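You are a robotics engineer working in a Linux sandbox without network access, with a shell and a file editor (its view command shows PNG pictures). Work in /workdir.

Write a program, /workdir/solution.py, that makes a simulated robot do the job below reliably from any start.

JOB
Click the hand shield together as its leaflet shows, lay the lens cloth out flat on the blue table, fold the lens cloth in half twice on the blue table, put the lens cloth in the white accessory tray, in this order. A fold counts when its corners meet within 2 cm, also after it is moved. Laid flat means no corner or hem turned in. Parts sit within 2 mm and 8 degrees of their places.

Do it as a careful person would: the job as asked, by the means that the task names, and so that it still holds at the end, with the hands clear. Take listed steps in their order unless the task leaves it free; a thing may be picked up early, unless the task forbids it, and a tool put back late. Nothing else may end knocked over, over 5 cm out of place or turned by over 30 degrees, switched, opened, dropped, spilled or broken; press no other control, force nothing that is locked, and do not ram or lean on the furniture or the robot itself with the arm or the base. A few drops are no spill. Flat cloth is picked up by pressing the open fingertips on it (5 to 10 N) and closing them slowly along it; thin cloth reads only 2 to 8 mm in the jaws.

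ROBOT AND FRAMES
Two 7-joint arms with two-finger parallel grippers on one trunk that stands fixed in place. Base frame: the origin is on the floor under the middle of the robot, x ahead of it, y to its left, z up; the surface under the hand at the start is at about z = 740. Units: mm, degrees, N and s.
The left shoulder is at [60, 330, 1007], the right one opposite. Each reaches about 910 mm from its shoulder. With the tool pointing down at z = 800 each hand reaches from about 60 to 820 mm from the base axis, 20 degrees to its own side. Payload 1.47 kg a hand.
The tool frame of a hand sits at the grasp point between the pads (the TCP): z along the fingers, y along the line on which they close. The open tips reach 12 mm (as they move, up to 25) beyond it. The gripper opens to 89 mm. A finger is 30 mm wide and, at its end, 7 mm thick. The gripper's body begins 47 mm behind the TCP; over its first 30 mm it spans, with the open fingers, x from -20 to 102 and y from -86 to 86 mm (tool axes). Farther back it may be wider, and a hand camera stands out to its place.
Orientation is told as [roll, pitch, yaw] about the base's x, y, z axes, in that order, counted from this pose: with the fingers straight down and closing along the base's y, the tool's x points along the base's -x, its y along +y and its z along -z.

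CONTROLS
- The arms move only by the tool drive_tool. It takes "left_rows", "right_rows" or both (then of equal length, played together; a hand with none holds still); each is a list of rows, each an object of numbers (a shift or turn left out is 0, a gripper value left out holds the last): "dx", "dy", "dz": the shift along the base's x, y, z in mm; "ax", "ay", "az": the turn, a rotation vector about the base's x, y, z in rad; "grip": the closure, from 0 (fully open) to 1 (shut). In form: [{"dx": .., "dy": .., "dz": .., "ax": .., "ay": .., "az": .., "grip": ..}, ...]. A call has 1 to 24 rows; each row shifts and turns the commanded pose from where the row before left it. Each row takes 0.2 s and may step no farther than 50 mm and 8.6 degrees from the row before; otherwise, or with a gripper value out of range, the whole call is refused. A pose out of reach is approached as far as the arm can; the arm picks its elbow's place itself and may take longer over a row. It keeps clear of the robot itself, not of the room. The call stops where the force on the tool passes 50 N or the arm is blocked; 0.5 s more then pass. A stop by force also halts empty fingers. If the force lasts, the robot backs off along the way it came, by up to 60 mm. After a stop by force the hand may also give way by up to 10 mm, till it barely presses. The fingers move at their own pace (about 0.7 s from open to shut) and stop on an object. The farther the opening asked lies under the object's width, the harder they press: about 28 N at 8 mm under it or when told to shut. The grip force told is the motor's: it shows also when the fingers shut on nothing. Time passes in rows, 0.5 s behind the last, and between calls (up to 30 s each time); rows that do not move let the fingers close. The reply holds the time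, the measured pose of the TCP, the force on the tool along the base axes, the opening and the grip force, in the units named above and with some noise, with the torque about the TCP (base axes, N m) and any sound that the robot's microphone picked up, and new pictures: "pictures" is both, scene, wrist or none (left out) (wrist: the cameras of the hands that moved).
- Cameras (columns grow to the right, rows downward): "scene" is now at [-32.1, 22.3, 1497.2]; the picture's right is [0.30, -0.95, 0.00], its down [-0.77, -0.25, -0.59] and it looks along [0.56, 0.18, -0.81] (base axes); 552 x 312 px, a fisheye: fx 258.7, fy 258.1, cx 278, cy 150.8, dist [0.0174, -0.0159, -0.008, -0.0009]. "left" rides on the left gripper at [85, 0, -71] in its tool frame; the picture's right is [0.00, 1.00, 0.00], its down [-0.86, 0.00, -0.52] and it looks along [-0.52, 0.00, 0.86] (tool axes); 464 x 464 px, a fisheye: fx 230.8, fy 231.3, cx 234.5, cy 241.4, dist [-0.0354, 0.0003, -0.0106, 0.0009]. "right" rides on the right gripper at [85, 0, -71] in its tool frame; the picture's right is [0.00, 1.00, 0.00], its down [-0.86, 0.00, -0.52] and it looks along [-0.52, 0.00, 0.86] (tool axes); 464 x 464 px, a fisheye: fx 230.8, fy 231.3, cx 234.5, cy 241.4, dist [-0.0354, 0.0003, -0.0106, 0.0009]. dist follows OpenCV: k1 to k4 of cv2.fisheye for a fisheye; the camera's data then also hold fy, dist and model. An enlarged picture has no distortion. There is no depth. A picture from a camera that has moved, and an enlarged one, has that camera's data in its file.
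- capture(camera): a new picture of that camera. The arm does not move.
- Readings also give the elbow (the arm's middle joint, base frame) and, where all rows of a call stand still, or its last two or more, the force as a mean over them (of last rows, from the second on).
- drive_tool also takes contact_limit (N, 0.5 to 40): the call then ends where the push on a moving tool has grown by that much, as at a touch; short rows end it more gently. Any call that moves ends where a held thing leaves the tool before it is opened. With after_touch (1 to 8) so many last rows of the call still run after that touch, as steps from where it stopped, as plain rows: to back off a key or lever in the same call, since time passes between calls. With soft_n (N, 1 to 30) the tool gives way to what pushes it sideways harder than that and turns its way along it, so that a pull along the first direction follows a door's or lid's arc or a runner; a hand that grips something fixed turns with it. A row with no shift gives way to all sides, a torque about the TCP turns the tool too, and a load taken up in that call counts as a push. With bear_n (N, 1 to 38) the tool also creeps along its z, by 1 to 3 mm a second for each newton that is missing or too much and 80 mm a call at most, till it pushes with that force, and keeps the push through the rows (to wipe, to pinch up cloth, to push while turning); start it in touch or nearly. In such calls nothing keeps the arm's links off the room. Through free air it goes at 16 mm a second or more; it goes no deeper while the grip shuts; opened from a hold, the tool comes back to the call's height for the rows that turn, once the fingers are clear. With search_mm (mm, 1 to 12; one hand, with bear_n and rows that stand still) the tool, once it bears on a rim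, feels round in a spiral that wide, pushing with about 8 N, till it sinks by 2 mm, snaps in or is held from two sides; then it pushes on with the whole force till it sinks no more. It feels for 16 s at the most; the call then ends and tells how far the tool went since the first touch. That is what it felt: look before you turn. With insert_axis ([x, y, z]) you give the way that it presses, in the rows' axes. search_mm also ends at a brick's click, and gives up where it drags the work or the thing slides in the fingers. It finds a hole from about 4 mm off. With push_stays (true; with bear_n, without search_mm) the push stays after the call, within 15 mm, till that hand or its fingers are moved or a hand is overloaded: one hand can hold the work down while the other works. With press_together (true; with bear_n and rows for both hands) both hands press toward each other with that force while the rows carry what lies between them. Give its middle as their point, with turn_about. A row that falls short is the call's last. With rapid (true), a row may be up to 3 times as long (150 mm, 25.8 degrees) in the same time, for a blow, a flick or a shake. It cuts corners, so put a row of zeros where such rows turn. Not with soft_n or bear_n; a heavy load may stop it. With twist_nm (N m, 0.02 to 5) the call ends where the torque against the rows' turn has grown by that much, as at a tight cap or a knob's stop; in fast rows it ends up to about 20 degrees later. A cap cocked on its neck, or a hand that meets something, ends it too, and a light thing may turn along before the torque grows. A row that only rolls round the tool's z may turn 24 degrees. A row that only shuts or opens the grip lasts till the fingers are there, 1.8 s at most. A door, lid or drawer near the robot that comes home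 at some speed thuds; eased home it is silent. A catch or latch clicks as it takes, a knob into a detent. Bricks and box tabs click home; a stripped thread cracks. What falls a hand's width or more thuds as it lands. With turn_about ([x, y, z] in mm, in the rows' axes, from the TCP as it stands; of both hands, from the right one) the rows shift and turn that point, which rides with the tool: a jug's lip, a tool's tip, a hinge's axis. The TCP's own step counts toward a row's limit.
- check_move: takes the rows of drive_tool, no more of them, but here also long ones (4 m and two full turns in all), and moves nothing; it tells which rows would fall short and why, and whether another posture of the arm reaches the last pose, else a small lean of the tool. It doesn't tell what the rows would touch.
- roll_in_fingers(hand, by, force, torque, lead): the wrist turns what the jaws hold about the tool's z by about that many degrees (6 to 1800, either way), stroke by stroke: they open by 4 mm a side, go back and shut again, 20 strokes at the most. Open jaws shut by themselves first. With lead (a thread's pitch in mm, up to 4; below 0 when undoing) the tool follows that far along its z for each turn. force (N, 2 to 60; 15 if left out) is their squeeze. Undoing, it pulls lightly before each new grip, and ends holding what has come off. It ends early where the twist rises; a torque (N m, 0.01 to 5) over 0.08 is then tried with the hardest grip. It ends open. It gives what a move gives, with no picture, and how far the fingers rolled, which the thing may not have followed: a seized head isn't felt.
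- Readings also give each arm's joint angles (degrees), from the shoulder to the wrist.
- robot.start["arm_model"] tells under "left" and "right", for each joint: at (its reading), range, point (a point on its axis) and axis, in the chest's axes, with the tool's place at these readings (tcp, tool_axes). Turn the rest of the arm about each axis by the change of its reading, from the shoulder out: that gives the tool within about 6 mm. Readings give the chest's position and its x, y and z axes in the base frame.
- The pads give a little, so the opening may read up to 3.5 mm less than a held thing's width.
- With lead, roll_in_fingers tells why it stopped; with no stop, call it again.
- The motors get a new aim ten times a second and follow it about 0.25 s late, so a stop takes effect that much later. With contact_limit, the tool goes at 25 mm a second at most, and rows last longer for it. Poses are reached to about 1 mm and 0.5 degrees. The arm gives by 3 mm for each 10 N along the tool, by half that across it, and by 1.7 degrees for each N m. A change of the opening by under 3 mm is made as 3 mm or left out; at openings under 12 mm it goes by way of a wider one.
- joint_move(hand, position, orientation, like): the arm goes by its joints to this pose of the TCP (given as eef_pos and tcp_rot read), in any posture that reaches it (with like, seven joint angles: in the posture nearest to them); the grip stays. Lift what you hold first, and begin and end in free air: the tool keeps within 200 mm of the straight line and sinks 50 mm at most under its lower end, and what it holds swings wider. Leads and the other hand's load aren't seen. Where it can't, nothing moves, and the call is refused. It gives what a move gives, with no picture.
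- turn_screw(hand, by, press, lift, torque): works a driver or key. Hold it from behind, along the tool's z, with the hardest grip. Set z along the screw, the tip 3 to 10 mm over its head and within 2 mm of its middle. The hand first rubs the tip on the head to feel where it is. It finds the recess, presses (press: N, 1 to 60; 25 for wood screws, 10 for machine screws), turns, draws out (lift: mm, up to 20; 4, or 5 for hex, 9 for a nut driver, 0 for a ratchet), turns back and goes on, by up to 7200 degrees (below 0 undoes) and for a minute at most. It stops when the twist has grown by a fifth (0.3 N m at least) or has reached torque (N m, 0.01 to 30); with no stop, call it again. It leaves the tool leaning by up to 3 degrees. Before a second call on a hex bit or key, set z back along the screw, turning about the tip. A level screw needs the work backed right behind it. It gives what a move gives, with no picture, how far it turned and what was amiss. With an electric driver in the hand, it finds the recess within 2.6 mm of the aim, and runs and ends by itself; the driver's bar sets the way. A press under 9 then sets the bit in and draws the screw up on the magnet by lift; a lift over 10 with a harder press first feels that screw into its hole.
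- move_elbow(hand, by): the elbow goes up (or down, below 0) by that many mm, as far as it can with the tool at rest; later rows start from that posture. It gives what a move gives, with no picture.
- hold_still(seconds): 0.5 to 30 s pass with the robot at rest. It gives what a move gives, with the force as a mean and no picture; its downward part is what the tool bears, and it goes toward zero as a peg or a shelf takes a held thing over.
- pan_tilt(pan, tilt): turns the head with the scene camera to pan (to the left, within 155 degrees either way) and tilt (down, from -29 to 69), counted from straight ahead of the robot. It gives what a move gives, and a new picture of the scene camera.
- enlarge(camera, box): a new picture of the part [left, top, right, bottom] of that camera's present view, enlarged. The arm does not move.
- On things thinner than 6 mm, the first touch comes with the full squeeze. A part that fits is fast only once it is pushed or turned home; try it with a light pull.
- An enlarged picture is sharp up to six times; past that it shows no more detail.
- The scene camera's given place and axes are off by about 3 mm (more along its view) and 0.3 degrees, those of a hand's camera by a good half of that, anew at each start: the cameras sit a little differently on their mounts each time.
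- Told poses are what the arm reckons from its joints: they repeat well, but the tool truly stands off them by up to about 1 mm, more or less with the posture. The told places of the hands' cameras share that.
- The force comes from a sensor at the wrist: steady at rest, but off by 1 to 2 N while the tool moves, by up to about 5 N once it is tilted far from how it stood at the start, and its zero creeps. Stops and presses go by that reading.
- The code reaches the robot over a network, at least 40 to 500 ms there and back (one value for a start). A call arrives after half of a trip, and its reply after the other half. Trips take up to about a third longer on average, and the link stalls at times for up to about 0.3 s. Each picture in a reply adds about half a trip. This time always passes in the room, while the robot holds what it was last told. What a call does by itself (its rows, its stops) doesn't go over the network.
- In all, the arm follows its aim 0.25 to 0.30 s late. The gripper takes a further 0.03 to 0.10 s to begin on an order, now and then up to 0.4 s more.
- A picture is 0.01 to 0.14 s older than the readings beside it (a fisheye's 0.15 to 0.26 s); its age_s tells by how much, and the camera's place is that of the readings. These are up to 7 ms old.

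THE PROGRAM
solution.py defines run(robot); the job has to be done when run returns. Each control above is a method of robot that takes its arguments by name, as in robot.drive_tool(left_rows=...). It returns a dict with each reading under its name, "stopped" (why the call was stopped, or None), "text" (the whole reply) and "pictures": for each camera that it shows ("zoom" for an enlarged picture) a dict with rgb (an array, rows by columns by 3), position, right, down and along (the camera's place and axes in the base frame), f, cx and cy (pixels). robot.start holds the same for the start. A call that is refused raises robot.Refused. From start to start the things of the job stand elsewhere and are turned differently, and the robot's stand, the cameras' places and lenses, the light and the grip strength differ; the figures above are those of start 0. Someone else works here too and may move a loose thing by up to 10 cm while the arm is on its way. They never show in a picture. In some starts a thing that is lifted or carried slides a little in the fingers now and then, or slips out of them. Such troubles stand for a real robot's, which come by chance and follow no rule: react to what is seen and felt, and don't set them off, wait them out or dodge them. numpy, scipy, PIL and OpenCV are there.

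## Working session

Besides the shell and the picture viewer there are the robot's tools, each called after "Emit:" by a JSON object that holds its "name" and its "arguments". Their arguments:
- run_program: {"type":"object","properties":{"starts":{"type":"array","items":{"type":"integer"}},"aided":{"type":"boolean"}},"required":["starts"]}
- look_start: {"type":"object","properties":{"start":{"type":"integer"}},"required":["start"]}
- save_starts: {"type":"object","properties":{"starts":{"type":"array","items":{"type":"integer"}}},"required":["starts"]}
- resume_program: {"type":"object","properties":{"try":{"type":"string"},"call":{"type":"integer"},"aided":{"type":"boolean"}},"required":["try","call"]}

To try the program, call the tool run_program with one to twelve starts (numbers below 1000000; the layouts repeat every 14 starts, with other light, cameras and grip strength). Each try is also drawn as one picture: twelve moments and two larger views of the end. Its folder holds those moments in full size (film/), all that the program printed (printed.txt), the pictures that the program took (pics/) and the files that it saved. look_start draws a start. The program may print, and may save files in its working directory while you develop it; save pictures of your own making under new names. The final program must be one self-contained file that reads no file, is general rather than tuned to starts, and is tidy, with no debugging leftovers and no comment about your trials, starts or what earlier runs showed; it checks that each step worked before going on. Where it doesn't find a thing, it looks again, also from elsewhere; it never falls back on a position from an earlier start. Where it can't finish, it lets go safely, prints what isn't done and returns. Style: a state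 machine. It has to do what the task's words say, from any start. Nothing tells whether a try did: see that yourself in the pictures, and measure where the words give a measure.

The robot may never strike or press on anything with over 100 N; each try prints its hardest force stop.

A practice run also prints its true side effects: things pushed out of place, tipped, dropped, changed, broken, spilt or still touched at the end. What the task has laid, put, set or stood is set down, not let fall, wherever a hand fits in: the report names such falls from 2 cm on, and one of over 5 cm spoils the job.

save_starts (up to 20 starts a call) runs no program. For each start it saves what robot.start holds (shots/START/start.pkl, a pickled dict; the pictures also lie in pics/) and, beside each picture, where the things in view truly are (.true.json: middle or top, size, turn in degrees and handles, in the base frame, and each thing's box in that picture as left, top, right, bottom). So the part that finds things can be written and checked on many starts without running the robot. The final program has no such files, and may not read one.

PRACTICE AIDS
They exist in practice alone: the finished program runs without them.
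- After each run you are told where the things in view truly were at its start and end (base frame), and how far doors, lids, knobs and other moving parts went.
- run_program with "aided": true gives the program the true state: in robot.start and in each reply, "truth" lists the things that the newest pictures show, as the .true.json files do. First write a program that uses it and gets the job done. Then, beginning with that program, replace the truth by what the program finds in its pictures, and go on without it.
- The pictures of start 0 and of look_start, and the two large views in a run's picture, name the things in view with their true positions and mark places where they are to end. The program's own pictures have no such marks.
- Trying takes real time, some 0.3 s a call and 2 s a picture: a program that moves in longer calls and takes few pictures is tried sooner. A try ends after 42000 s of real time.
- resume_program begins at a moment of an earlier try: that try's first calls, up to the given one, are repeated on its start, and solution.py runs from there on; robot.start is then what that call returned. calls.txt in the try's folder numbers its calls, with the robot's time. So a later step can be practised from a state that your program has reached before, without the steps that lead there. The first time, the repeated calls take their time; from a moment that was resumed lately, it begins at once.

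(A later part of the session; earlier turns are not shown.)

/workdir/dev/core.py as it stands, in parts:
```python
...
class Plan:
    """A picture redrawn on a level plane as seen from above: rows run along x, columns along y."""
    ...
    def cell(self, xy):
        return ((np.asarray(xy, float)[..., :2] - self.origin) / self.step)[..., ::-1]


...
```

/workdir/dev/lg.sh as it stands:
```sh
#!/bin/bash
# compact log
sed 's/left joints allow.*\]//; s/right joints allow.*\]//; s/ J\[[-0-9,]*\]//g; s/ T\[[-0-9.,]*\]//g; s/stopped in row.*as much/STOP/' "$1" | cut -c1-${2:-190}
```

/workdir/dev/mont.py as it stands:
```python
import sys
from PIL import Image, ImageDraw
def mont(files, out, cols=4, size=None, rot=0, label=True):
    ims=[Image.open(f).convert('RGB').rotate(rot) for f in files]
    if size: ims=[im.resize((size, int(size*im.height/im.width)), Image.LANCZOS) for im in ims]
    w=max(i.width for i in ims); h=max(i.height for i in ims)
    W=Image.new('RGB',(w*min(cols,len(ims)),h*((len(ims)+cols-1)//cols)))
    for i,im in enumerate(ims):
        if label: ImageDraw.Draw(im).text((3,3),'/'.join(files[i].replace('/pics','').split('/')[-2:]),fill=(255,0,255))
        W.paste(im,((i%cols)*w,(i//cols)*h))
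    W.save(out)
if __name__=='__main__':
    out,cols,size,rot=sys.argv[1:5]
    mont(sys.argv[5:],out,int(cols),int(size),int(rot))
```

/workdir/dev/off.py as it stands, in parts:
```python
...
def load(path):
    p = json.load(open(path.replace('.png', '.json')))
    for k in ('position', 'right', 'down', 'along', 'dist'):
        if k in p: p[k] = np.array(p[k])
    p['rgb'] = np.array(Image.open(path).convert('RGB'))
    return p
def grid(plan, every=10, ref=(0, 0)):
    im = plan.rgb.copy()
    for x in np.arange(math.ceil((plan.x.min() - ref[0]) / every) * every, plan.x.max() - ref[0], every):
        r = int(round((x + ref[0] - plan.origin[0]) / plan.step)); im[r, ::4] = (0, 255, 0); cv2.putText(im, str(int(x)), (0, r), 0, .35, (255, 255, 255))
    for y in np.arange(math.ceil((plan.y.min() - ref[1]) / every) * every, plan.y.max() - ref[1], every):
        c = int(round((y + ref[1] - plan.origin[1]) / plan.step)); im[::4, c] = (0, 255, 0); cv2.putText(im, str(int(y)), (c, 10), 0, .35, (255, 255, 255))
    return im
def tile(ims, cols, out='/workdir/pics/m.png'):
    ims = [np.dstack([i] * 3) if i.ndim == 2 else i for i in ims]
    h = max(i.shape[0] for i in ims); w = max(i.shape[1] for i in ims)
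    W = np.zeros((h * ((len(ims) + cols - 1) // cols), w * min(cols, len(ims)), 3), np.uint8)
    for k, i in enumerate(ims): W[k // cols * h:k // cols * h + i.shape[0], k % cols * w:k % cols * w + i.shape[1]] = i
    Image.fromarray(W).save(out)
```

Emit:
{"name": "run_program", "arguments": {"starts": [0,1,2,3,4,5,6,7,8,9,10,11], "aided": true}}

```text
start 0: the program ran to its end; ended at 46 s after 19 calls; force stops 0; side effects: hs tray was pushed out of place; hs cloth is still touched; picture: runs/009_start0/film.png
truly, at the start (base frame, mm): clear cover glass middle [640.0, 12.0, 759.0], turned -90.0 degrees; dark green filter glass middle [560.0, 12.0, 759.0], turned -90.0 degrees; clear cover glass middle [480.0, 12.0, 759.0], turned -90.0 degrees; yellow glass retainer middle [360.0, -14.0, 756.0], turned 65.0 degrees; black shield grip middle [346.0, 214.0, 762.0], turned 180.0 degrees; lens cloth middle [489.0, 511.0, 760.0], its own corners [[486.0, 614.0, 741.0], [547.0, 531.0, 741.0], [427.0, 400.0, 741.0], [446.0, 423.0, 780.0]], 22% lying open; blue table top [670.0, 490.0, 740.0], turned -90.0 degrees; white accessory tray top [519.0, 743.0, 744.0], turned -71.0 degrees; short kitting board middle [520.0, 130.0, 749.0], turned -90.0 degrees; hand shield middle [554.0, 208.0, 766.0], turned -90.0 degrees
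truly, at the end (base frame, mm): clear cover glass middle [640.0, 12.0, 759.0], turned -90.0 degrees; dark green filter glass middle [560.0, 12.0, 759.0], turned -90.0 degrees; clear cover glass middle [480.0, 12.0, 759.0], turned -90.0 degrees; yellow glass retainer middle [360.0, -14.0, 756.0], turned 65.0 degrees; black shield grip middle [346.0, 214.0, 762.0], turned 180.0 degrees; lens cloth middle [486.0, 451.0, 762.0], its own corners [[563.0, 474.0, 879.0], [416.0, 392.0, 743.0], [328.0, 415.0, 741.0], [468.0, 365.0, 741.0]], 33% lying open; blue table top [670.0, 490.0, 740.0], turned -90.0 degrees; white accessory tray top [519.0, 828.0, 744.0], turned -89.0 degrees; hand shield middle [554.0, 208.0, 766.0], turned -90.0 degrees; shield leaflet middle [833.0, 427.0, 873.0], turned -97.0 degrees; short kitting board middle [520.0, 130.0, 749.0], turned -90.0 degrees; white accessory tray middle [519.0, 828.0, 755.0], turned -89.0 degrees

start 1: the program ran to its end; ended at 37 s after 19 calls; force stops 0; side effects: hs tray was pushed out of place; hs cloth is still touched; picture: runs/009_start1/film.png
truly, at the start (base frame, mm): clear cover glass middle [690.0, -138.0, 759.0], turned -90.0 degrees; dark green filter glass middle [610.0, -138.0, 759.0], turned -90.0 degrees; clear cover glass middle [530.0, -138.0, 759.0], turned -90.0 degrees; yellow glass retainer middle [432.0, -171.0, 756.0], turned -151.0 degrees; black shield grip middle [434.0, 55.0, 771.0], turned 0.0 degrees; lens cloth middle [617.0, 288.0, 759.0], its own corners [[638.0, 390.0, 741.0], [673.0, 302.0, 743.0], [537.0, 215.0, 741.0], [530.0, 226.0, 741.0]], 24% lying open; blue table top [720.0, 340.0, 740.0], turned -90.0 degrees; white accessory tray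 top [570.0, 580.0, 744.0], turned -77.0 degrees; short kitting board middle [570.0, -20.0, 749.0], turned -90.0 degrees; shield leaflet middle [858.0, 281.0, 873.0], turned -88.0 degrees; white accessory tray middle [570.0, 580.0, 755.0], turned -77.0 degrees; hand shield middle [604.0, 58.0, 766.0], turned -90.0 degrees
truly, at the end (base frame, mm): clear cover glass middle [690.0, -138.0, 759.0], turned -90.0 degrees; dark green filter glass middle [610.0, -138.0, 759.0], turned -90.0 degrees; clear cover glass middle [530.0, -138.0, 759.0], turned -90.0 degrees; yellow glass retainer middle [432.0, -171.0, 756.0], turned -151.0 degrees; black shield grip middle [434.0, 55.0, 771.0], turned 0.0 degrees; lens cloth middle [546.0, 287.0, 770.0], its own corners [[670.0, 332.0, 855.0], [519.0, 304.0, 740.0], [389.0, 233.0, 741.0], [484.0, 257.0, 746.0]], 32% lying open; blue table top [720.0, 340.0, 740.0], turned -90.0 degrees; white accessory tray top [571.0, 681.0, 744.0], turned -90.0 degrees; hand shield middle [604.0, 58.0, 766.0], turned -90.0 degrees; shield leaflet middle [858.0, 281.0, 873.0], turned -88.0 degrees; short kitting board middle [570.0, -20.0, 749.0], turned -90.0 degrees; white accessory tray middle [571.0, 681.0, 755.0], turned -90.0 degrees

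start 2: the program ran to its end; ended at 18 s after 10 calls; force stops 0; side effects: hs tray was pushed out of place; hs cloth is still touched; picture: runs/009_start2/film.png
truly, at the start (base frame, mm): clear cover glass middle [640.0, 12.0, 759.0], turned -90.0 degrees; dark green filter glass middle [560.0, 12.0, 759.0], turned -90.0 degrees; clear cover glass middle [480.0, 12.0, 759.0], turned -90.0 degrees; yellow glass retainer middle [383.0, -55.0, 756.0], turned 46.0 degrees; black shield grip middle [384.0, 205.0, 771.0], turned 0.0 degrees; lens cloth middle [461.0, 463.0, 760.0], its own corners [[434.0, 566.0, 741.0], [471.0, 438.0, 741.0], [422.0, 347.0, 741.0], [493.0, 382.0, 770.0]], 21% lying open; blue table top [670.0, 490.0, 740.0], turned -90.0 degrees; white accessory tray top [500.0, 763.0, 744.0], turned -86.0 degrees; short kitting board middle [520.0, 130.0, 749.0], turned -90.0 degrees; hand shield middle [554.0, 208.0, 766.0], turned -90.0 degrees
truly, at the end (base frame, mm): clear cover glass middle [640.0, 12.0, 759.0], turned -90.0 degrees; dark green filter glass middle [560.0, 12.0, 759.0], turned -90.0 degrees; clear cover glass middle [480.0, 12.0, 759.0], turned -90.0 degrees; yellow glass retainer middle [383.0, -55.0, 756.0], turned 46.0 degrees; black shield grip middle [384.0, 205.0, 771.0], turned 0.0 degrees; lens cloth middle [459.0, 464.0, 758.0], its own corners [[440.0, 595.0, 745.0], [471.0, 438.0, 742.0], [422.0, 347.0, 741.0], [496.0, 385.0, 767.0]], 22% lying open; blue table top [670.0, 490.0, 740.0], turned -90.0 degrees; white accessory tray top [499.0, 826.0, 744.0], turned -90.0 degrees; white accessory tray middle [499.0, 826.0, 755.0], turned -90.0 degrees; shield leaflet middle [815.0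, 456.0, 873.0], turned -87.0 degrees; hand shield middle [554.0, 208.0, 766.0], turned -90.0 degrees; short kitting board middle [520.0, 130.0, 749.0], turned -90.0 degrees

start 3: the program ran to its end; ended at 60 s after 28 calls; force stops 0; side effects: hs tray was pushed out of place; picture: runs/009_start3/film.png
truly, at the start (base frame, mm): clear cover glass middle [640.0, 12.0, 759.0], turned -90.0 degrees; dark green filter glass middle [560.0, 12.0, 759.0], turned -90.0 degrees; clear cover glass middle [480.0, 12.0, 759.0], turned -90.0 degrees; yellow glass retainer middle [374.0, -32.0, 756.0], turned -180.0 degrees; black shield grip middle [384.0, 205.0, 771.0], turned 0.0 degrees; lens cloth middle [537.0, 446.0, 756.0], its own corners [[516.0, 540.0, 741.0], [587.0, 472.0, 741.0], [502.0, 330.0, 750.0], [447.0, 358.0, 741.0]], 27% lying open; blue table top [670.0, 490.0, 740.0], turned -90.0 degrees; white accessory tray top [560.0, 733.0, 744.0], turned -90.0 degrees; short kitting board middle [520.0, 130.0, 749.0], turned -90.0 degrees; hand shield middle [553.0, 208.0, 766.0], turned -90.0 degrees; shield leaflet middle [821.0, 439.0, 873.0], turned -86.0 degrees; white accessory tray middle [560.0, 733.0, 755.0], turned -90.0 degrees
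truly, at the end (base frame, mm): clear cover glass middle [640.0, 12.0, 759.0], turned -90.0 degrees; dark green filter glass middle [560.0, 12.0, 759.0], turned -90.0 degrees; clear cover glass middle [480.0, 12.0, 759.0], turned -90.0 degrees; yellow glass retainer middle [374.0, -32.0, 756.0], turned -180.0 degrees; black shield grip middle [383.0, 206.0, 771.0], turned -2.0 degrees; lens cloth middle [426.0, 630.0, 748.0], its own corners [[609.0, 637.0, 741.0], [404.0, 647.0, 741.0], [295.0, 654.0, 673.0], [418.0, 657.0, 746.0]], 34% lying open; blue table top [670.0, 490.0, 740.0], turned -90.0 degrees; white accessory tray top [561.0, 830.0, 744.0], turned -90.0 degrees; short kitting board middle [520.0, 130.0, 749.0], turned -90.0 degrees; hand shield middle [553.0, 208.0, 766.0], turned -90.0 degrees; shield leaflet middle [821.0, 439.0, 873.0], turned -86.0 degrees

start 4: the program ran to its end; ended at 59 s after 28 calls; force stops 0; side effects: hs tray was pushed out of place; picture: runs/009_start4/film.png
truly, at the start (base frame, mm): clear cover glass middle [690.0, -138.0, 759.0], turned -90.0 degrees; dark green filter glass middle [610.0, -138.0, 759.0], turned -90.0 degrees; clear cover glass middle [530.0, -138.0, 759.0], turned -90.0 degrees; yellow glass retainer middle [412.0, -225.0, 753.0], turned 81.0 degrees; black shield grip middle [434.0, 55.0, 771.0], turned 0.0 degrees; lens cloth middle [524.0, 328.0, 759.0], its own corners [[500.0, 421.0, 741.0], [573.0, 345.0, 741.0], [487.0, 219.0, 741.0], [482.0, 248.0, 741.0]], 19% lying open; blue table top [720.0, 340.0, 740.0], turned -90.0 degrees; white accessory tray top [551.0, 582.0, 744.0], turned -72.0 degrees; hand shield middle [604.0, 58.0, 766.0], turned -90.0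 degrees; short kitting board middle [570.0, -20.0, 749.0], turned -90.0 degrees; shield leaflet middle [902.0, 272.0, 873.0], turned -93.0 degrees
truly, at the end (base frame, mm): clear cover glass middle [690.0, -138.0, 759.0], turned -90.0 degrees; dark green filter glass middle [610.0, -138.0, 759.0], turned -90.0 degrees; clear cover glass middle [530.0, -138.0, 759.0], turned -90.0 degrees; yellow glass retainer middle [412.0, -225.0, 753.0], turned 81.0 degrees; black shield grip middle [434.0, 55.0, 771.0], turned 0.0 degrees; lens cloth middle [461.0, 621.0, 765.0], its own corners [[582.0, 671.0, 758.0], [448.0, 637.0, 769.0], [417.0, 583.0, 741.0], [450.0, 617.0, 745.0]], 22% lying open; blue table top [720.0, 340.0, 740.0], turned -90.0 degrees; white accessory tray top [553.0, 677.0, 744.0], turned -89.0 degrees; short kitting board middle [570.0, -20.0, 749.0], turned -90.0 degrees; hand shield middle [604.0, 58.0, 766.0], turned -90.0 degrees; white accessory tray middle [553.0, 677.0, 755.0], turned -89.0 degrees

start 5: the program ran to its end; ended at 70 s after 28 calls; force stops 0; side effects: hs tray was pushed out of place; picture: runs/009_start5/film.png
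truly, at the start (base frame, mm): clear cover glass middle [690.0, -138.0, 759.0], turned -90.0 degrees; dark green filter glass middle [610.0, -138.0, 759.0], turned -90.0 degrees; clear cover glass middle [530.0, -138.0, 759.0], turned -90.0 degrees; yellow glass retainer middle [419.0, -192.0, 756.0], turned 33.0 degrees; black shield grip middle [434.0, 55.0, 771.0], turned 0.0 degrees; lens cloth middle [566.0, 354.0, 757.0], its own corners [[563.0, 451.0, 741.0], [623.0, 362.0, 742.0], [509.0, 255.0, 741.0], [557.0, 278.0, 760.0]], 20% lying open; blue table top [720.0, 340.0, 740.0], turned -90.0 degrees; white accessory tray top [503.0, 583.0, 744.0], turned -95.0 degrees; short kitting board middle [570.0, -20.0, 749.0], turned -90.0 degrees; hand shield middle [604.0, 58.0, 766.0], turned -90.0 degrees; white accessory tray middle [503.0, 583.0, 755.0], turned -95.0 degrees
truly, at the end (base frame, mm): clear cover glass middle [690.0, -138.0, 759.0], turned -90.0 degrees; dark green filter glass middle [610.0, -138.0, 759.0], turned -90.0 degrees; clear cover glass middle [530.0, -138.0, 759.0], turned -90.0 degrees; yellow glass retainer middle [419.0, -192.0, 756.0], turned 33.0 degrees; black shield grip middle [434.0, 55.0, 771.0], turned 0.0 degrees; lens cloth middle [457.0, 225.0, 758.0], its own corners [[458.0, 217.0, 741.0], [405.0, 184.0, 741.0], [537.0, 204.0, 761.0], [585.0, 214.0, 741.0]], 26% lying open; blue table top [720.0, 340.0, 740.0], turned -90.0 degrees; white accessory tray top [504.0, 669.0, 744.0], turned -91.0 degrees; short kitting board middle [570.0, -20.0, 749.0], turned -90.0 degrees; hand shield middle [604.0, 58.0, 766.0], turned -90.0 degrees; white accessory tray middle [504.0, 669.0, 755.0], turned -91.0 degrees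; shield leaflet middle [885.0, 332.0, 873.0], turned -99.0 degrees

start 6: the program ran to its end; ended at 59 s after 28 calls; force stops 0; side effects: none; picture: runs/009_start6/film.png
truly, at the start (base frame, mm): clear cover glass middle [640.0, 12.0, 759.0], turned -90.0 degrees; dark green filter glass middle [560.0, 12.0, 759.0], turned -90.0 degrees; clear cover glass middle [480.0, 12.0, 759.0], turned -90.0 degrees; yellow glass retainer middle [393.0, -8.0, 756.0], turned -116.0 degrees; black shield grip middle [384.0, 205.0, 771.0], turned 0.0 degrees; lens cloth middle [473.0, 495.0, 757.0], its own corners [[467.0, 591.0, 741.0], [525.0, 494.0, 741.0], [419.0, 394.0, 741.0], [456.0, 422.0, 752.0]], 17% lying open; blue table top [670.0, 490.0, 740.0], turned -90.0 degrees; white accessory tray top [501.0, 779.0, 744.0], turned -111.0 degrees; short kitting board middle [520.0, 130.0, 749.0], turned -90.0 degrees; hand shield middle [554.0, 208.0, 766.0], turned -90.0 degrees
truly, at the end (base frame, mm): clear cover glass middle [640.0, 12.0, 759.0], turned -90.0 degrees; dark green filter glass middle [560.0, 12.0, 759.0], turned -90.0 degrees; clear cover glass middle [480.0, 12.0, 759.0], turned -90.0 degrees; yellow glass retainer middle [393.0, -8.0, 756.0], turned -116.0 degrees; black shield grip middle [385.0, 205.0, 771.0], turned 0.0 degrees; lens cloth middle [538.0, 550.0, 748.0], its own corners [[554.0, 582.0, 741.0], [624.0, 380.0, 745.0], [369.0, 525.0, 746.0], [463.0, 651.0, 743.0]], 61% lying open; blue table top [670.0, 490.0, 740.0], turned -90.0 degrees; white accessory tray top [502.0, 825.0, 744.0], turned -94.0 degrees; short kitting board middle [520.0, 130.0, 749.0], turned -90.0 degrees; hand shield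 middle [554.0, 208.0, 766.0], turned -90.0 degrees; white accessory tray middle [502.0, 825.0, 755.0], turned -94.0 degrees; shield leaflet middle [817.0, 388.0, 873.0], turned -90.0 degrees

start 7: the program ran to its end; ended at 33 s after 19 calls; force stops 0; side effects: hs tray was pushed out of place; hs cloth is still touched; picture: runs/009_start7/film.png
truly, at the start (base frame, mm): clear cover glass middle [690.0, -188.0, 759.0], turned -90.0 degrees; dark green filter glass middle [610.0, -188.0, 759.0], turned -90.0 degrees; clear cover glass middle [530.0, -188.0, 759.0], turned -90.0 degrees; yellow glass retainer middle [446.0, -244.0, 756.0], turned 113.0 degrees; black shield grip middle [434.0, 5.0, 771.0], turned 0.0 degrees; lens cloth middle [575.0, 262.0, 760.0], its own corners [[566.0, 359.0, 741.0], [634.0, 281.0, 743.0], [538.0, 159.0, 741.0], [574.0, 181.0, 760.0]], 19% lying open; blue table top [720.0, 290.0, 740.0], turned -90.0 degrees; white accessory tray top [634.0, 535.0, 744.0], turned -92.0 degrees; short kitting board middle [570.0, -70.0, 749.0], turned -90.0 degrees; hand shield middle [604.0, 8.0, 766.0], turned -90.0 degrees
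truly, at the end (base frame, mm): clear cover glass middle [690.0, -188.0, 759.0], turned -90.0 degrees; dark green filter glass middle [610.0, -188.0, 759.0], turned -90.0 degrees; clear cover glass middle [530.0, -188.0, 759.0], turned -90.0 degrees; yellow glass retainer middle [446.0, -244.0, 756.0], turned 113.0 degrees; black shield grip middle [434.0, 5.0, 771.0], turned 0.0 degrees; lens cloth middle [546.0, 247.0, 776.0], its own corners [[683.0, 292.0, 848.0], [506.0, 208.0, 740.0], [419.0, 238.0, 741.0], [528.0, 167.0, 754.0]], 25% lying open; blue table top [720.0, 290.0, 740.0], turned -90.0 degrees; white accessory tray top [634.0, 619.0, 744.0], turned -91.0 degrees; hand shield middle [604.0, 8.0, 766.0], turned -90.0 degrees; shield leaflet middle [885.0, 170.0, 873.0], turned -81.0 degrees; short kitting board middle [570.0, -70.0, 749.0], turned -90.0 degrees; white accessory tray middle [634.0, 619.0, 755.0], turned -91.0 degrees

start 8: the program ran to its end; ended at 57 s after 28 calls; force stops 0; side effects: hs tray was pushed out of place; picture: runs/009_start8/film.png
truly, at the start (base frame, mm): clear cover glass middle [690.0, -138.0, 759.0], turned -90.0 degrees; dark green filter glass middle [610.0, -138.0, 759.0], turned -90.0 degrees; clear cover glass middle [530.0, -138.0, 759.0], turned -90.0 degrees; yellow glass retainer middle [448.0, -138.0, 756.0], turned -90.0 degrees; black shield grip middle [434.0, 55.0, 771.0], turned 0.0 degrees; lens cloth middle [574.0, 271.0, 760.0], its own corners [[549.0, 383.0, 741.0], [624.0, 298.0, 742.0], [525.0, 169.0, 755.0], [575.0, 186.0, 791.0]], 21% lying open; blue table top [720.0, 340.0, 740.0], turned -90.0 degrees; white accessory tray top [552.0, 615.0, 744.0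], turned -71.0 degrees; short kitting board middle [570.0, -20.0, 749.0], turned -90.0 degrees; hand shield middle [604.0, 58.0, 766.0], turned -90.0 degrees
truly, at the end (base frame, mm): clear cover glass middle [690.0, -138.0, 759.0], turned -90.0 degrees; dark green filter glass middle [610.0, -138.0, 759.0], turned -90.0 degrees; clear cover glass middle [530.0, -138.0, 759.0], turned -90.0 degrees; yellow glass retainer middle [448.0, -138.0, 756.0], turned -90.0 degrees; black shield grip middle [434.0, 55.0, 771.0], turned 0.0 degrees; lens cloth middle [620.0, 377.0, 749.0], its own corners [[675.0, 508.0, 741.0], [592.0, 341.0, 741.0], [661.0, 199.0, 745.0], [520.0, 377.0, 741.0]], 45% lying open; blue table top [720.0, 340.0, 740.0], turned -90.0 degrees; white accessory tray top [553.0, 677.0, 744.0], turned -89.0 degrees; short kitting board middle [570.0, -20.0, 749.0], turned -90.0 degrees; hand shield middle [604.0, 58.0, 766.0], turned -90.0 degrees; white accessory tray middle [553.0, 677.0, 755.0], turned -89.0 degrees

start 9: the program ran to its end; ended at 22 s after 10 calls; force stops 0; side effects: hs tray was pushed out of place; hs cloth is still touched; picture: runs/009_start9/film.png
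truly, at the start (base frame, mm): clear cover glass middle [640.0, 12.0, 759.0], turned -90.0 degrees; dark green filter glass middle [560.0, 12.0, 759.0], turned -90.0 degrees; clear cover glass middle [480.0, 12.0, 759.0], turned -90.0 degrees; yellow glass retainer middle [398.0, 12.0, 756.0], turned -90.0 degrees; black shield grip middle [384.0, 205.0, 771.0], turned 0.0 degrees; lens cloth middle [533.0, 503.0, 761.0], its own corners [[516.0, 611.0, 741.0], [579.0, 518.0, 742.0], [475.0, 407.0, 741.0], [559.0, 428.0, 747.0]], 20% lying open; blue table top [670.0, 490.0, 740.0], turned -90.0 degrees; white accessory tray top [500.0, 758.0, 744.0], turned -89.0 degrees; short kitting board middle [520.0, 130.0, 749.0], turned -90.0 degrees; hand shield middle [554.0, 208.0, 766.0], turned -90.0 degrees
truly, at the end (base frame, mm): clear cover glass middle [640.0, 12.0, 759.0], turned -90.0 degrees; dark green filter glass middle [560.0, 12.0, 759.0], turned -90.0 degrees; clear cover glass middle [480.0, 12.0, 759.0], turned -90.0 degrees; yellow glass retainer middle [398.0, 12.0, 756.0], turned -90.0 degrees; black shield grip middle [384.0, 205.0, 771.0], turned 0.0 degrees; lens cloth middle [533.0, 506.0, 758.0], its own corners [[519.0, 618.0, 740.0], [580.0, 516.0, 743.0], [475.0, 407.0, 741.0], [562.0, 430.0, 749.0]], 20% lying open; blue table top [670.0, 490.0, 740.0], turned -90.0 degrees; white accessory tray top [500.0, 828.0, 744.0], turned -90.0 degrees; white accessory tray middle [500.0, 828.0, 755.0], turned -90.0 degrees; short kitting board middle [520.0, 130.0, 749.0], turned -90.0 degrees; shield leaflet middle [845.0, 476.0, 873.0], turned -97.0 degrees; hand shield middle [554.0, 208.0, 766.0], turned -90.0 degrees; orange t-shirt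 middle [857.0, 857.0, 784.0], its own corners (two of the hem, then the upper outer ends) [[763.0, 849.0, 743.0], [868.0, 876.0, 742.0], [776.0, 729.0, 752.0], [788.0, 917.0, 741.0]], the middle of its top edge [967.0, 826.0, 744.0], 12% lying open

start 10: the program ran to its end; ended at 19 s after 10 calls; force stops 0; side effects: hs cloth is still touched; picture: runs/009_start10/film.png
truly, at the start (base frame, mm): clear cover glass middle [640.0, 12.0, 759.0], turned -90.0 degrees; dark green filter glass middle [560.0, 12.0, 759.0], turned -90.0 degrees; clear cover glass middle [480.0, 12.0, 759.0], turned -90.0 degrees; yellow glass retainer middle [355.0, -69.0, 753.0], turned 83.0 degrees; black shield grip middle [374.0, 258.0, 764.0], turned 21.0 degrees; lens cloth middle [520.0, 543.0, 760.0], its own corners [[517.0, 641.0, 741.0], [579.0, 552.0, 741.0], [447.0, 447.0, 742.0], [474.0, 462.0, 744.0]], 26% lying open; blue table top [670.0, 490.0, 740.0], turned -90.0 degrees; white accessory tray top [512.0, 785.0, 744.0], turned -105.0 degrees; hand shield middle [554.0, 208.0, 766.0], turned -90.0 degrees; short kitting board middle [520.0, 130.0, 749.0], turned -90.0 degrees
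truly, at the end (base frame, mm): clear cover glass middle [640.0, 12.0, 759.0], turned -90.0 degrees; dark green filter glass middle [560.0, 12.0, 759.0], turned -90.0 degrees; clear cover glass middle [480.0, 12.0, 759.0], turned -90.0 degrees; yellow glass retainer middle [355.0, -69.0, 753.0], turned 83.0 degrees; black shield grip middle [374.0, 258.0, 764.0], turned 21.0 degrees; lens cloth middle [525.0, 545.0, 755.0], its own corners [[528.0, 663.0, 741.0], [582.0, 544.0, 741.0], [447.0, 447.0, 742.0], [473.0, 463.0, 744.0]], 29% lying open; blue table top [670.0, 490.0, 740.0], turned -90.0 degrees; white accessory tray top [513.0, 825.0, 744.0], turned -93.0 degrees; white accessory tray middle [513.0, 825.0, 755.0], turned -93.0 degrees; shield leaflet middle [803.0, 402.0, 873.0], turned -91.0 degrees; orange t-shirt middle [857.0, 857.0, 784.0], its own corners (two of the hem, then the upper outer ends) [[763.0, 849.0, 743.0], [868.0, 876.0, 742.0], [776.0, 729.0, 752.0], [788.0, 917.0, 741.0]], the middle of its top edge [967.0, 826.0, 744.0], 12% lying open; short kitting board middle [520.0, 130.0, 749.0], turned -90.0 degrees; hand shield middle [554.0, 208.0, 766.0], turned -90.0 degrees

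start 11: the program ran to its end; ended at 53 s after 28 calls; force stops 0; side effects: hs tray was pushed out of place; picture: runs/009_start11/film.png
truly, at the start (base frame, mm): clear cover glass middle [690.0, -188.0, 759.0], turned -90.0 degrees; dark green filter glass middle [610.0, -188.0, 759.0], turned -90.0 degrees; clear cover glass middle [530.0, -188.0, 759.0], turned -90.0 degrees; yellow glass retainer middle [419.0, -261.0, 755.0], turned -126.0 degrees; black shield grip middle [434.0, 5.0, 771.0], turned 0.0 degrees; lens cloth middle [609.0, 289.0, 760.0], its own corners [[601.0, 386.0, 741.0], [653.0, 289.0, 742.0], [552.0, 202.0, 742.0], [566.0, 228.0, 778.0]], 18% lying open; blue table top [720.0, 290.0, 740.0], turned -90.0 degrees; white accessory tray top [596.0, 521.0, 744.0], turned -103.0 degrees; hand shield middle [604.0, 8.0, 766.0], turned -90.0 degrees; white accessory tray middle [596.0, 521.0, 755.0], turned -103.0 degrees; short kitting board middle [570.0, -70.0, 749.0], turned -90.0 degrees; shield leaflet middle [882.0, 244.0, 873.0], turned -96.0 degrees
truly, at the end (base frame, mm): clear cover glass middle [690.0, -188.0, 759.0], turned -90.0 degrees; dark green filter glass middle [610.0, -188.0, 759.0], turned -90.0 degrees; clear cover glass middle [530.0, -188.0, 759.0], turned -90.0 degrees; yellow glass retainer middle [419.0, -261.0, 755.0], turned -126.0 degrees; black shield grip middle [434.0, 5.0, 771.0], turned 0.0 degrees; lens cloth middle [607.0, 298.0, 750.0], its own corners [[648.0, 465.0, 741.0], [504.0, 322.0, 741.0], [543.0, 155.0, 752.0], [541.0, 260.0, 759.0]], 42% lying open; blue table top [720.0, 290.0, 740.0], turned -90.0 degrees; white accessory tray top [597.0, 628.0, 744.0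], turned -91.0 degrees; short kitting board middle [570.0, -70.0, 749.0], turned -90.0 degrees; hand shield middle [604.0, 8.0, 766.0], turned -90.0 degrees; white accessory tray middle [597.0, 628.0, 755.0], turned -91.0 degrees; shield leaflet middle [882.0, 244.0, 873.0], turned -96.0 degrees
```

```bash
cd /workdir; for s in 2 9 10 0 1 7; do echo "== $s"; dev/lg.sh runs/009_start$s/log.txt | tail -n 7; done
```

```text
== 2
   cloth 0 [[434, 566, 741], [471, 438, 741], [422, 347, 741], [493, 382, 770]] 803.0 0.21
pinch left [457. 566.] yaw 260 lean 0
t15.2 l [457.4,565.9,772.9] [0.0,-0.1,-100.3] F[0.3,-0.2,0.5] w22.1/0.1  
t16.4 l [457.2,566.2,767.8] [0.0,-0.1,-99.8] F[0.3,0.2,1.2] w22.1/0.0 STOP 
touch at 2.8
t18.2 l [458.7,566.4,766.3] [0.1,0.0,-99.9] F[-0.2,-0.5,5.9] w0.0/22.7  
missed
== 9
   cloth 0 [[516, 611, 741], [579, 518, 742], [475, 407, 741], [559, 428, 747]] 809.0 0.2
pinch left [535. 598.] yaw 185 lean 0
t18.4 l [535.1,598.1,771.7] [-0.2,0.1,-175.0] F[-0.1,0.0,0.3] w22.0/0.1  
t19.7 l [534.6,598.1,767.6] [-0.2,0.1,-175.0] F[0.2,0.0,0.9] w22.0/0.1 STOP 
touch at 2.6
t21.5 l [535.5,598.5,765.9] [-0.3,0.3,-175.1] F[-1.3,-0.9,6.6] w0.0/22.4  
missed
== 10
   cloth 0 [[517, 641, 741], [579, 552, 741], [447, 447, 742], [474, 462, 744]] 807.0 0.26
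pinch left [556. 618.] yaw 170 lean 0
t14.8 l [557.0,617.9,772.9] [0.0,-0.1,170.1] F[0.1,0.0,0.7] w22.1/0.1  
t16.2 l [556.5,617.6,769.1] [0.1,-0.1,170.1] F[-0.2,-0.3,1.4] w22.1/0.1 STOP 
touch at 4.1
t18.2 l [557.0,617.5,767.7] [0.0,0.2,170.0] F[-1.3,-1.2,6.5] w0.0/22.7  
missed
== 0
tail [332.  416.5] step [472.  364.5]
pinch right [476. 378.] yaw 269 lean 34.0
t38.2 r [476.2,374.4,773.7] [-0.2,33.9,-91.0] F[-0.7,0.6,-1.2] w20.2/0.1  
t39.5 r [476.8,374.5,769.9] [-0.2,33.9,-91.0] F[-0.5,0.7,-0.8] w20.2/0.1 stopped in row 1 (right hand): the force on the tool changed by as muc 
touch at 2.5
t45.4 r [477.5,381.6,769.0] [0.2,34.4,-90.9] F[-0.9,-1.2,6.4] w0.0/0.7  
missed
== 1
tail [388.  240.5] step [487.  198.5]
pinch right [486. 212.] yaw 261 lean 0
t29.9 r [487.2,212.3,773.2] [0.0,0.1,-98.8] F[0.2,0.6,1.3] w19.6/0.1  
t31.1 r [486.4,211.6,767.8] [0.0,0.0,-98.8] F[0.3,0.6,1.5] w19.6/0.7 stopped in row 1 (right hand): the force on the tool changed by as muc 
touch at 2.8
t36.8 r [487.0,211.8,766.5] [0.3,0.3,-98.9] F[0.2,-0.3,5.8] w0.0/0.0  
missed
== 7
tail [424.  234.5] step [474.  177.5]
pinch right [480. 190.] yaw 261 lean 0
t30.2 r [480.7,190.9,772.3] [0.0,0.0,-99.3] F[0.0,-0.3,0.2] w19.6/0.0  
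t31.5 r [480.4,191.0,767.5] [0.0,0.0,-99.3] F[0.5,-0.2,1.0] w19.6/0.1 stopped in row 1 (right hand): the force on the tool changed by as muc 
touch at 2.5
t33.1 r [480.6,191.3,766.4] [0.1,0.1,-99.3] F[-0.7,-1.1,5.8] w0.0/22.3  
missed
```

```bash
cd /workdir && ls runs/009_start3/pics runs/009_start2/pics; for s in 3 4 5 6 8 11; do echo "== $s"; grep -E "cloth|stretched|pinch|touch" runs/009_start$s/log.txt | cut -c1-150; done
```

```text
runs/009_start2/pics:
000_left.json
000_left.png
000_right.json
000_right.png
000_scene.json
000_scene.png
001_scene.json
001_scene.png
008_zoom.json
008_zoom.png
013_zoom.json
013_zoom.png

runs/009_start3/pics:
000_left.json
000_left.png
000_right.json
000_right.png
000_scene.json
000_scene.png
001_scene.json
001_scene.png
008_zoom.json
008_zoom.png
013_zoom.json
013_zoom.png
015_scene.json
015_scene.png
019_zoom.json
019_zoom.png
024_zoom.json
024_zoom.png
028_scene.json
028_scene.png
029_zoom.json
029_zoom.png
036_zoom.json
036_zoom.png
== 3
   cloth 0 [[516, 540, 741], [587, 472, 741], [502, 330, 750], [447, 358, 741]] 797.0 0.27
pinch left [539. 550.] yaw 260 lean 0
touch at 1.9
   cloth  [[307, 413, 1116], [288, 390, 903], [267, 432, 822], [307, 436, 956]] 1156.0 0.11
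   cloth 1 [[597, 492, 845], [467, 420, 741], [384, 418, 741], [480, 482, 741]] 886.0 0.3
pinch right [472. 364.] yaw 224 lean 25.0
touch at 2.7
stretched 244 True 1.9 0.0
   cloth  [[351, 631, 1039], [289, 728, 871], [279, 781, 799], [331, 696, 897]] 1075.0 0.2
   cloth 2 [[609, 637, 741], [404, 647, 741], [295, 654, 673], [418, 657, 746]] 776.0 0.34
== 4
   cloth 0 [[500, 421, 741], [573, 345, 741], [487, 219, 741], [482, 248, 741]] 804.0 0.19
pinch left [516. 402.] yaw 140 lean 0
touch at 3.3
   cloth  [[346, 237, 1116], [372, 232, 898], [391, 298, 784], [356, 226, 900]] 1141.0 0.12
   cloth 1 [[633, 324, 848], [574, 260, 744], [438, 272, 741], [588, 269, 741]] 871.0 0.27
pinch right [572. 246.] yaw 257 lean 18.0
touch at 3.7
stretched 421 False 0.8 0.0
   cloth  [[381, 633, 1041], [463, 631, 820], [416, 582, 741], [458, 605, 813]] 1061.0 0.12
   cloth 2 [[582, 671, 758], [448, 637, 769], [417, 583, 741], [450, 617, 745]] 813.0 0.22
== 5
   cloth 0 [[563, 451, 741], [623, 362, 742], [509, 255, 741], [557, 278, 759]] 801.0 0.2
pinch left [576. 440.] yaw 155 lean 0
touch at 2.1
   cloth  [[563, 447, 741], [624, 361, 742], [509, 255, 741], [556, 278, 759]] 800.0 0.2
   cloth 1 [[563, 447, 741], [624, 361, 742], [509, 255, 741], [556, 278, 759]] 800.0 0.2
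pinch right [532. 252.] yaw 230 lean 10.0
touch at 2.2
stretched 421 False 0.0 2.0
   cloth  [[468, 225, 789], [405, 186, 768], [352, 207, 1024], [455, 253, 1060]] 1068.0 0.11
   cloth 2 [[458, 217, 741], [405, 184, 741], [537, 204, 761], [585, 214, 741]] 802.0 0.26
== 6
   cloth 0 [[467, 591, 741], [525, 494, 741], [419, 394, 741], [456, 422, 752]] 797.0 0.17
pinch left [486. 572.] yaw 260 lean 0
touch at 2.8
   cloth  [[306, 425, 1111], [249, 362, 897], [251, 414, 868], [246, 405, 1036]] 1179.0 0.11
   cloth 1 [[602, 466, 789], [433, 385, 743], [405, 421, 753], [535, 521, 771]] 909.0 0.2
pinch right [459. 388.] yaw 271 lean 34.0
touch at 3.3
stretched 246 True 1.6 2.1
   cloth  [[351, 544, 998], [316, 320, 1040], [307, 486, 822], [293, 637, 954]] 1097.0 0.19
   cloth 2 [[554, 582, 741], [624, 380, 745], [369, 525, 746], [463, 651, 743]] 781.0 0.61
== 8
   cloth 0 [[549, 383, 741], [624, 298, 742], [525, 169, 755], [575, 186, 791]] 797.0 0.21
pinch left [575. 382.] yaw 260 lean 0
touch at 3.5
   cloth  [[399, 254, 1117], [337, 273, 924], [330, 233, 819], [345, 284, 933]] 1157.0 0.1
   cloth 1 [[688, 335, 846], [536, 289, 740], [440, 232, 741], [547, 344, 741]] 887.0 0.29
pinch right [501. 204.] yaw 259 lean 0
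touch at 2.3
stretched 275 True 2.1 2.1
   cloth  [[438, 500, 1038], [428, 324, 915], [382, 221, 985], [400, 359, 894]] 1076.0 0.15
   cloth 2 [[675, 508, 741], [592, 341, 741], [661, 199, 745], [520, 377, 741]] 791.0 0.45
== 11
   cloth 0 [[601, 386, 741], [653, 289, 742], [552, 202, 742], [566, 228, 778]] 805.0 0.18
pinch left [628. 362.] yaw 245 lean 0
touch at 2.0
   cloth  [[379, 202, 1108], [349, 200, 926], [378, 183, 823], [336, 259, 946]] 1163.0 0.1
   cloth 1 [[669, 284, 839], [531, 243, 743], [450, 183, 742], [529, 297, 741]] 894.0 0.26
pinch right [533. 186.] yaw 256 lean 0
touch at 2.6
stretched 215 True 1.9 1.9
   cloth  [[413, 394, 1029], [384, 301, 873], [402, 157, 894], [405, 240, 937]] 1081.0 0.15
   cloth 2 [[648, 465, 741], [504, 322, 741], [543, 155, 752], [541, 260, 759]] 778.0 0.42
```

```bash
cd /workdir && python3 dev/mont.py pics/m.png 4 400 0 runs/009_start{2,9,10,5,3,4,6,8}/pics/013_zoom.png runs/009_start{0,1,7,3,4,6,8,11}/pics/024_zoom.png
```

```text
Traceback (most recent call last):
  File "/workdir/dev/mont.py", line 14, in <module>
    mont(sys.argv[5:],out,int(cols),int(size),int(rot))
    ~~~~^^^^^^^^^^^^^^^^^^^^^^^^^^^^^^^^^^^^^^^^^^^^^^^
  File "/workdir/dev/mont.py", line 4, in mont
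    ims=[Image.open(f).convert('RGB').rotate(rot) for f in files]
         ~~~~~~~~~~^^^
FileNotFoundError: [Errno 2] No such file or directory: 'runs/009_start0/pics/024_zoom.png'
```

View /workdir/pics/m.png

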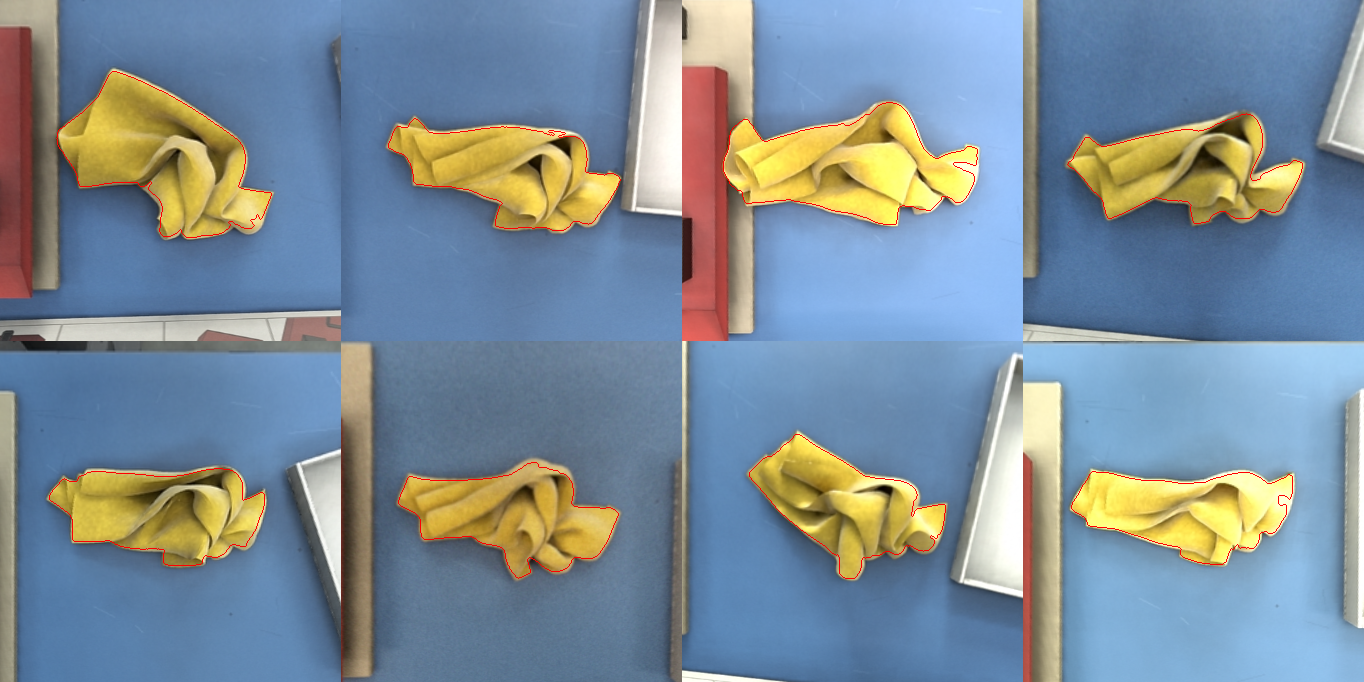

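```bash
cd /workdir && f=""; for s in 2 9 10 5 3 4 6 8; do f="$f $(ls runs/009_start$s/pics/*zoom.png | sed -n 2p)"; done; for s in 0 1 7 3 4 6 8 11; do f="$f $(ls runs/009_start$s/pics/*zoom.png | sed -n 4p)"; done; python3 dev/mont.py pics/m.png 4 400 0 $f
```

```text
(no output)
```

View /workdir/pics/m.png

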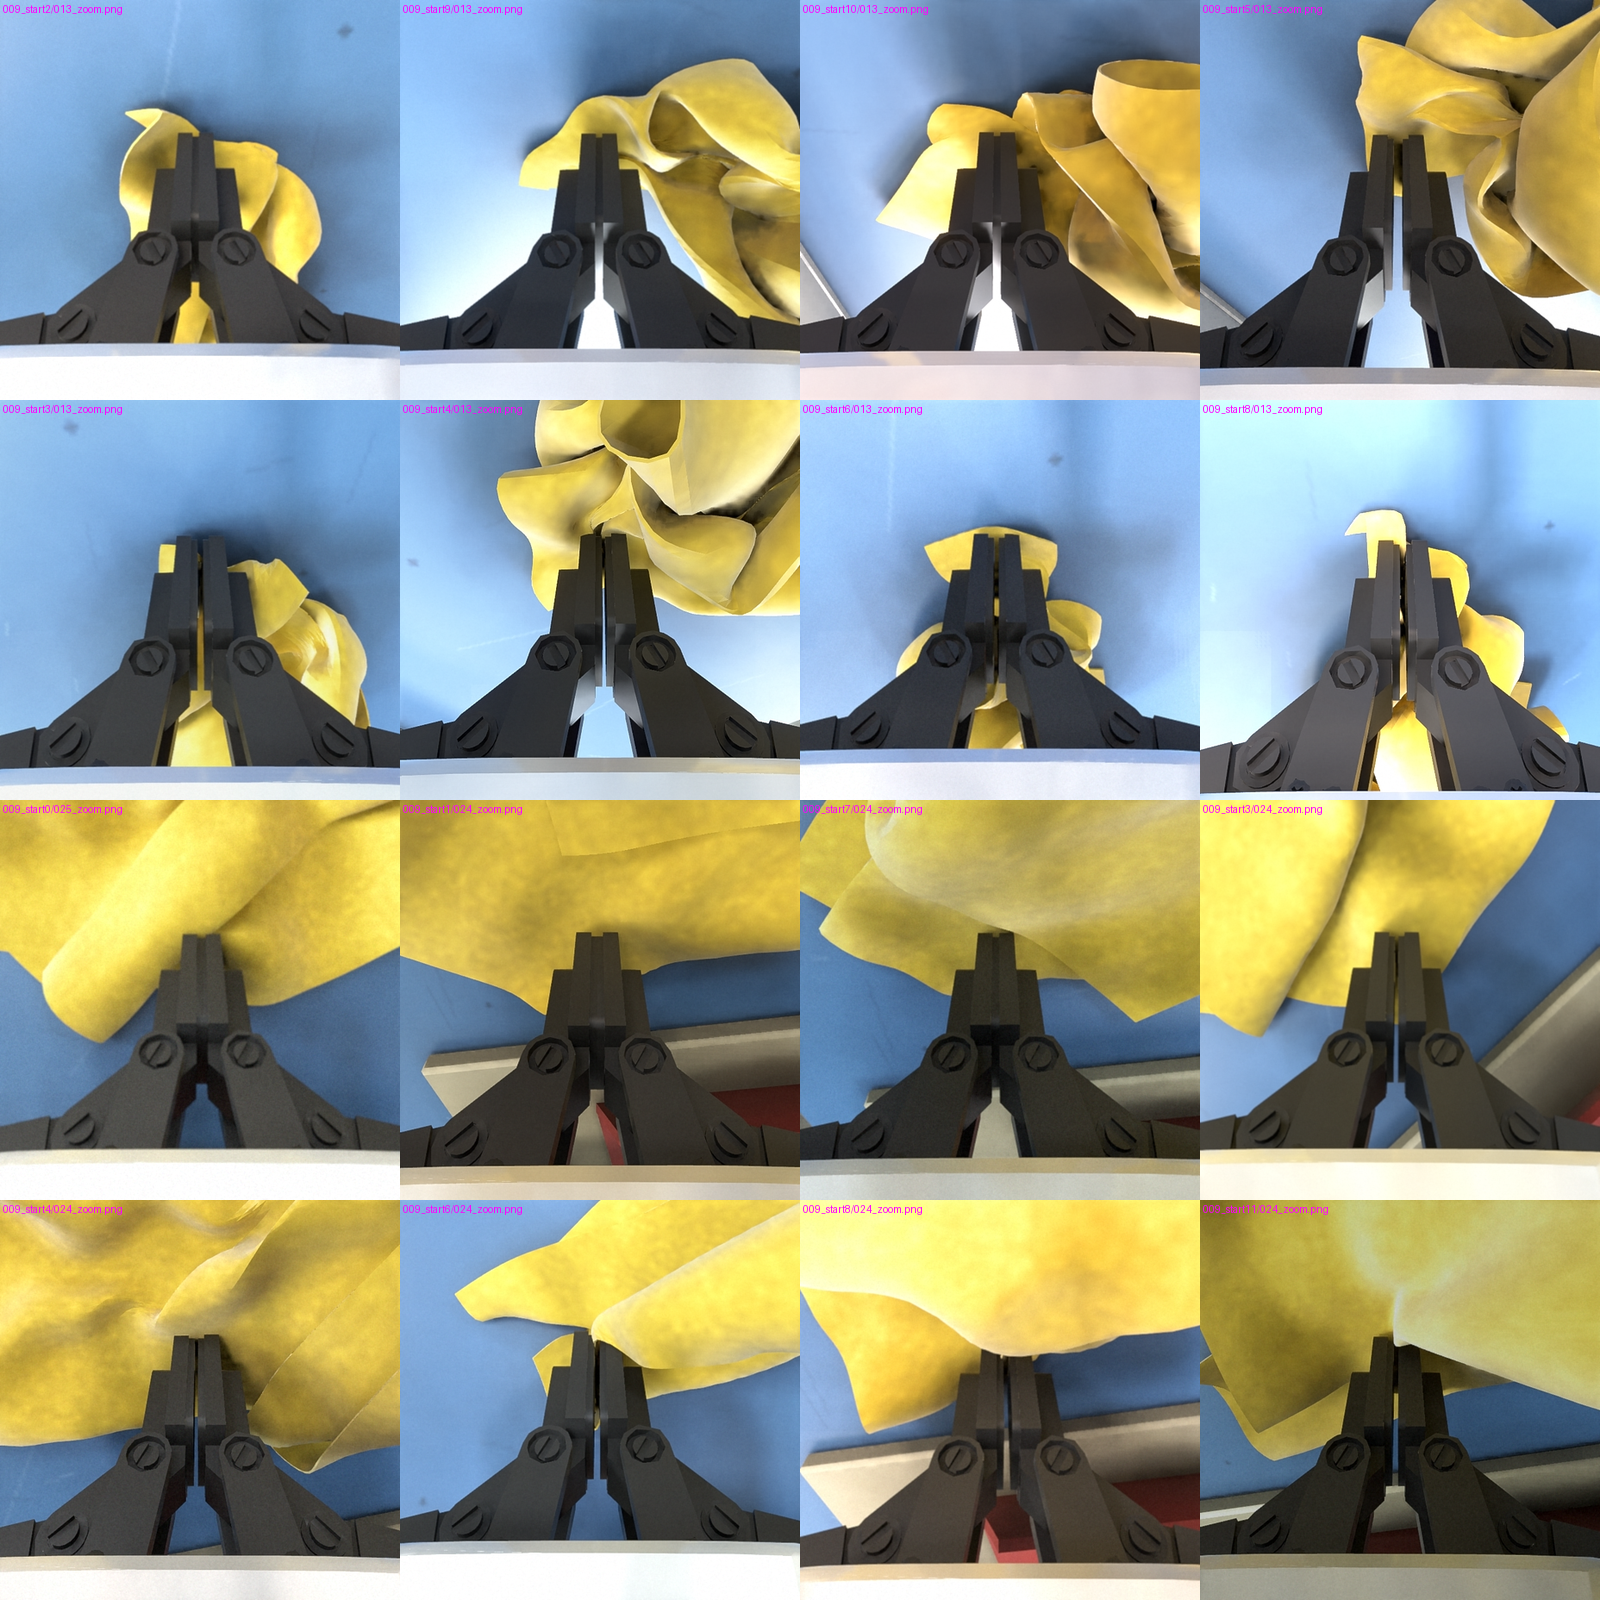

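```bash
cd /workdir && sed -n '/def run/,$p' dev/e4.py; cat runs/009_start6/calls.txt | cut -c1-150; python3 - <<'E'
import sys; sys.path.insert(0,'dev')
from off import *
ims=[]
for s in (3,4,5,6,8,11):
    pic,t,xy=pickle.load(open(f'runs/009_start{s}/over_2.pkl','rb'))
    P=Plan(pic,xy,260,742,1.0); im=grid(P,50)
    for k,c in enumerate(t['own_corners']):
        q=P.cell(c); cv2.circle(im,tuple(int(v) for v in q),4,(255,0,0),1)
    ims.append(im)
tile(ims,3)
E
```

```text
def run(robot):
    rig = Rig(robot); k = which(robot); log(os.getcwd(), k)
    V = {1: (22, False, 24, True), 5: (22, True, 24, True), 8: (16, False, 20, False), 12: (16, True, 20, False), 4: (22, True, 22, False), 7: (22, False, 24, False), 11: (14, True, 15, True), 13: (28, True, 26, True)}
    if k in V: cloth_exp(rig, *V[k])
    else: asm_exp(rig)
1 0.1 s capture
2 4.2 s drive_tool
3 7.2 s drive_tool
4 9.2 s drive_tool
5 12.5 s joint_move
6 12.7 s enlarge
7 15.6 s drive_tool
8 16.8 s drive_tool
9 18.9 s drive_tool
10 19.0 s enlarge
11 23.1 s drive_tool
12 23.2 s capture
13 26.9 s drive_tool
14 30.3 s drive_tool
15 30.4 s enlarge
16 32.8 s drive_tool
17 34.0 s drive_tool
18 39.8 s drive_tool
19 39.9 s enlarge
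20 43.5 s drive_tool
21 46.0 s drive_tool
22 46.1 s capture
23 46.3 s enlarge
24 50.5 s drive_tool
25 53.1 s drive_tool
26 56.3 s drive_tool
27 58.8 s drive_tool
28 58.9 s enlarge
```

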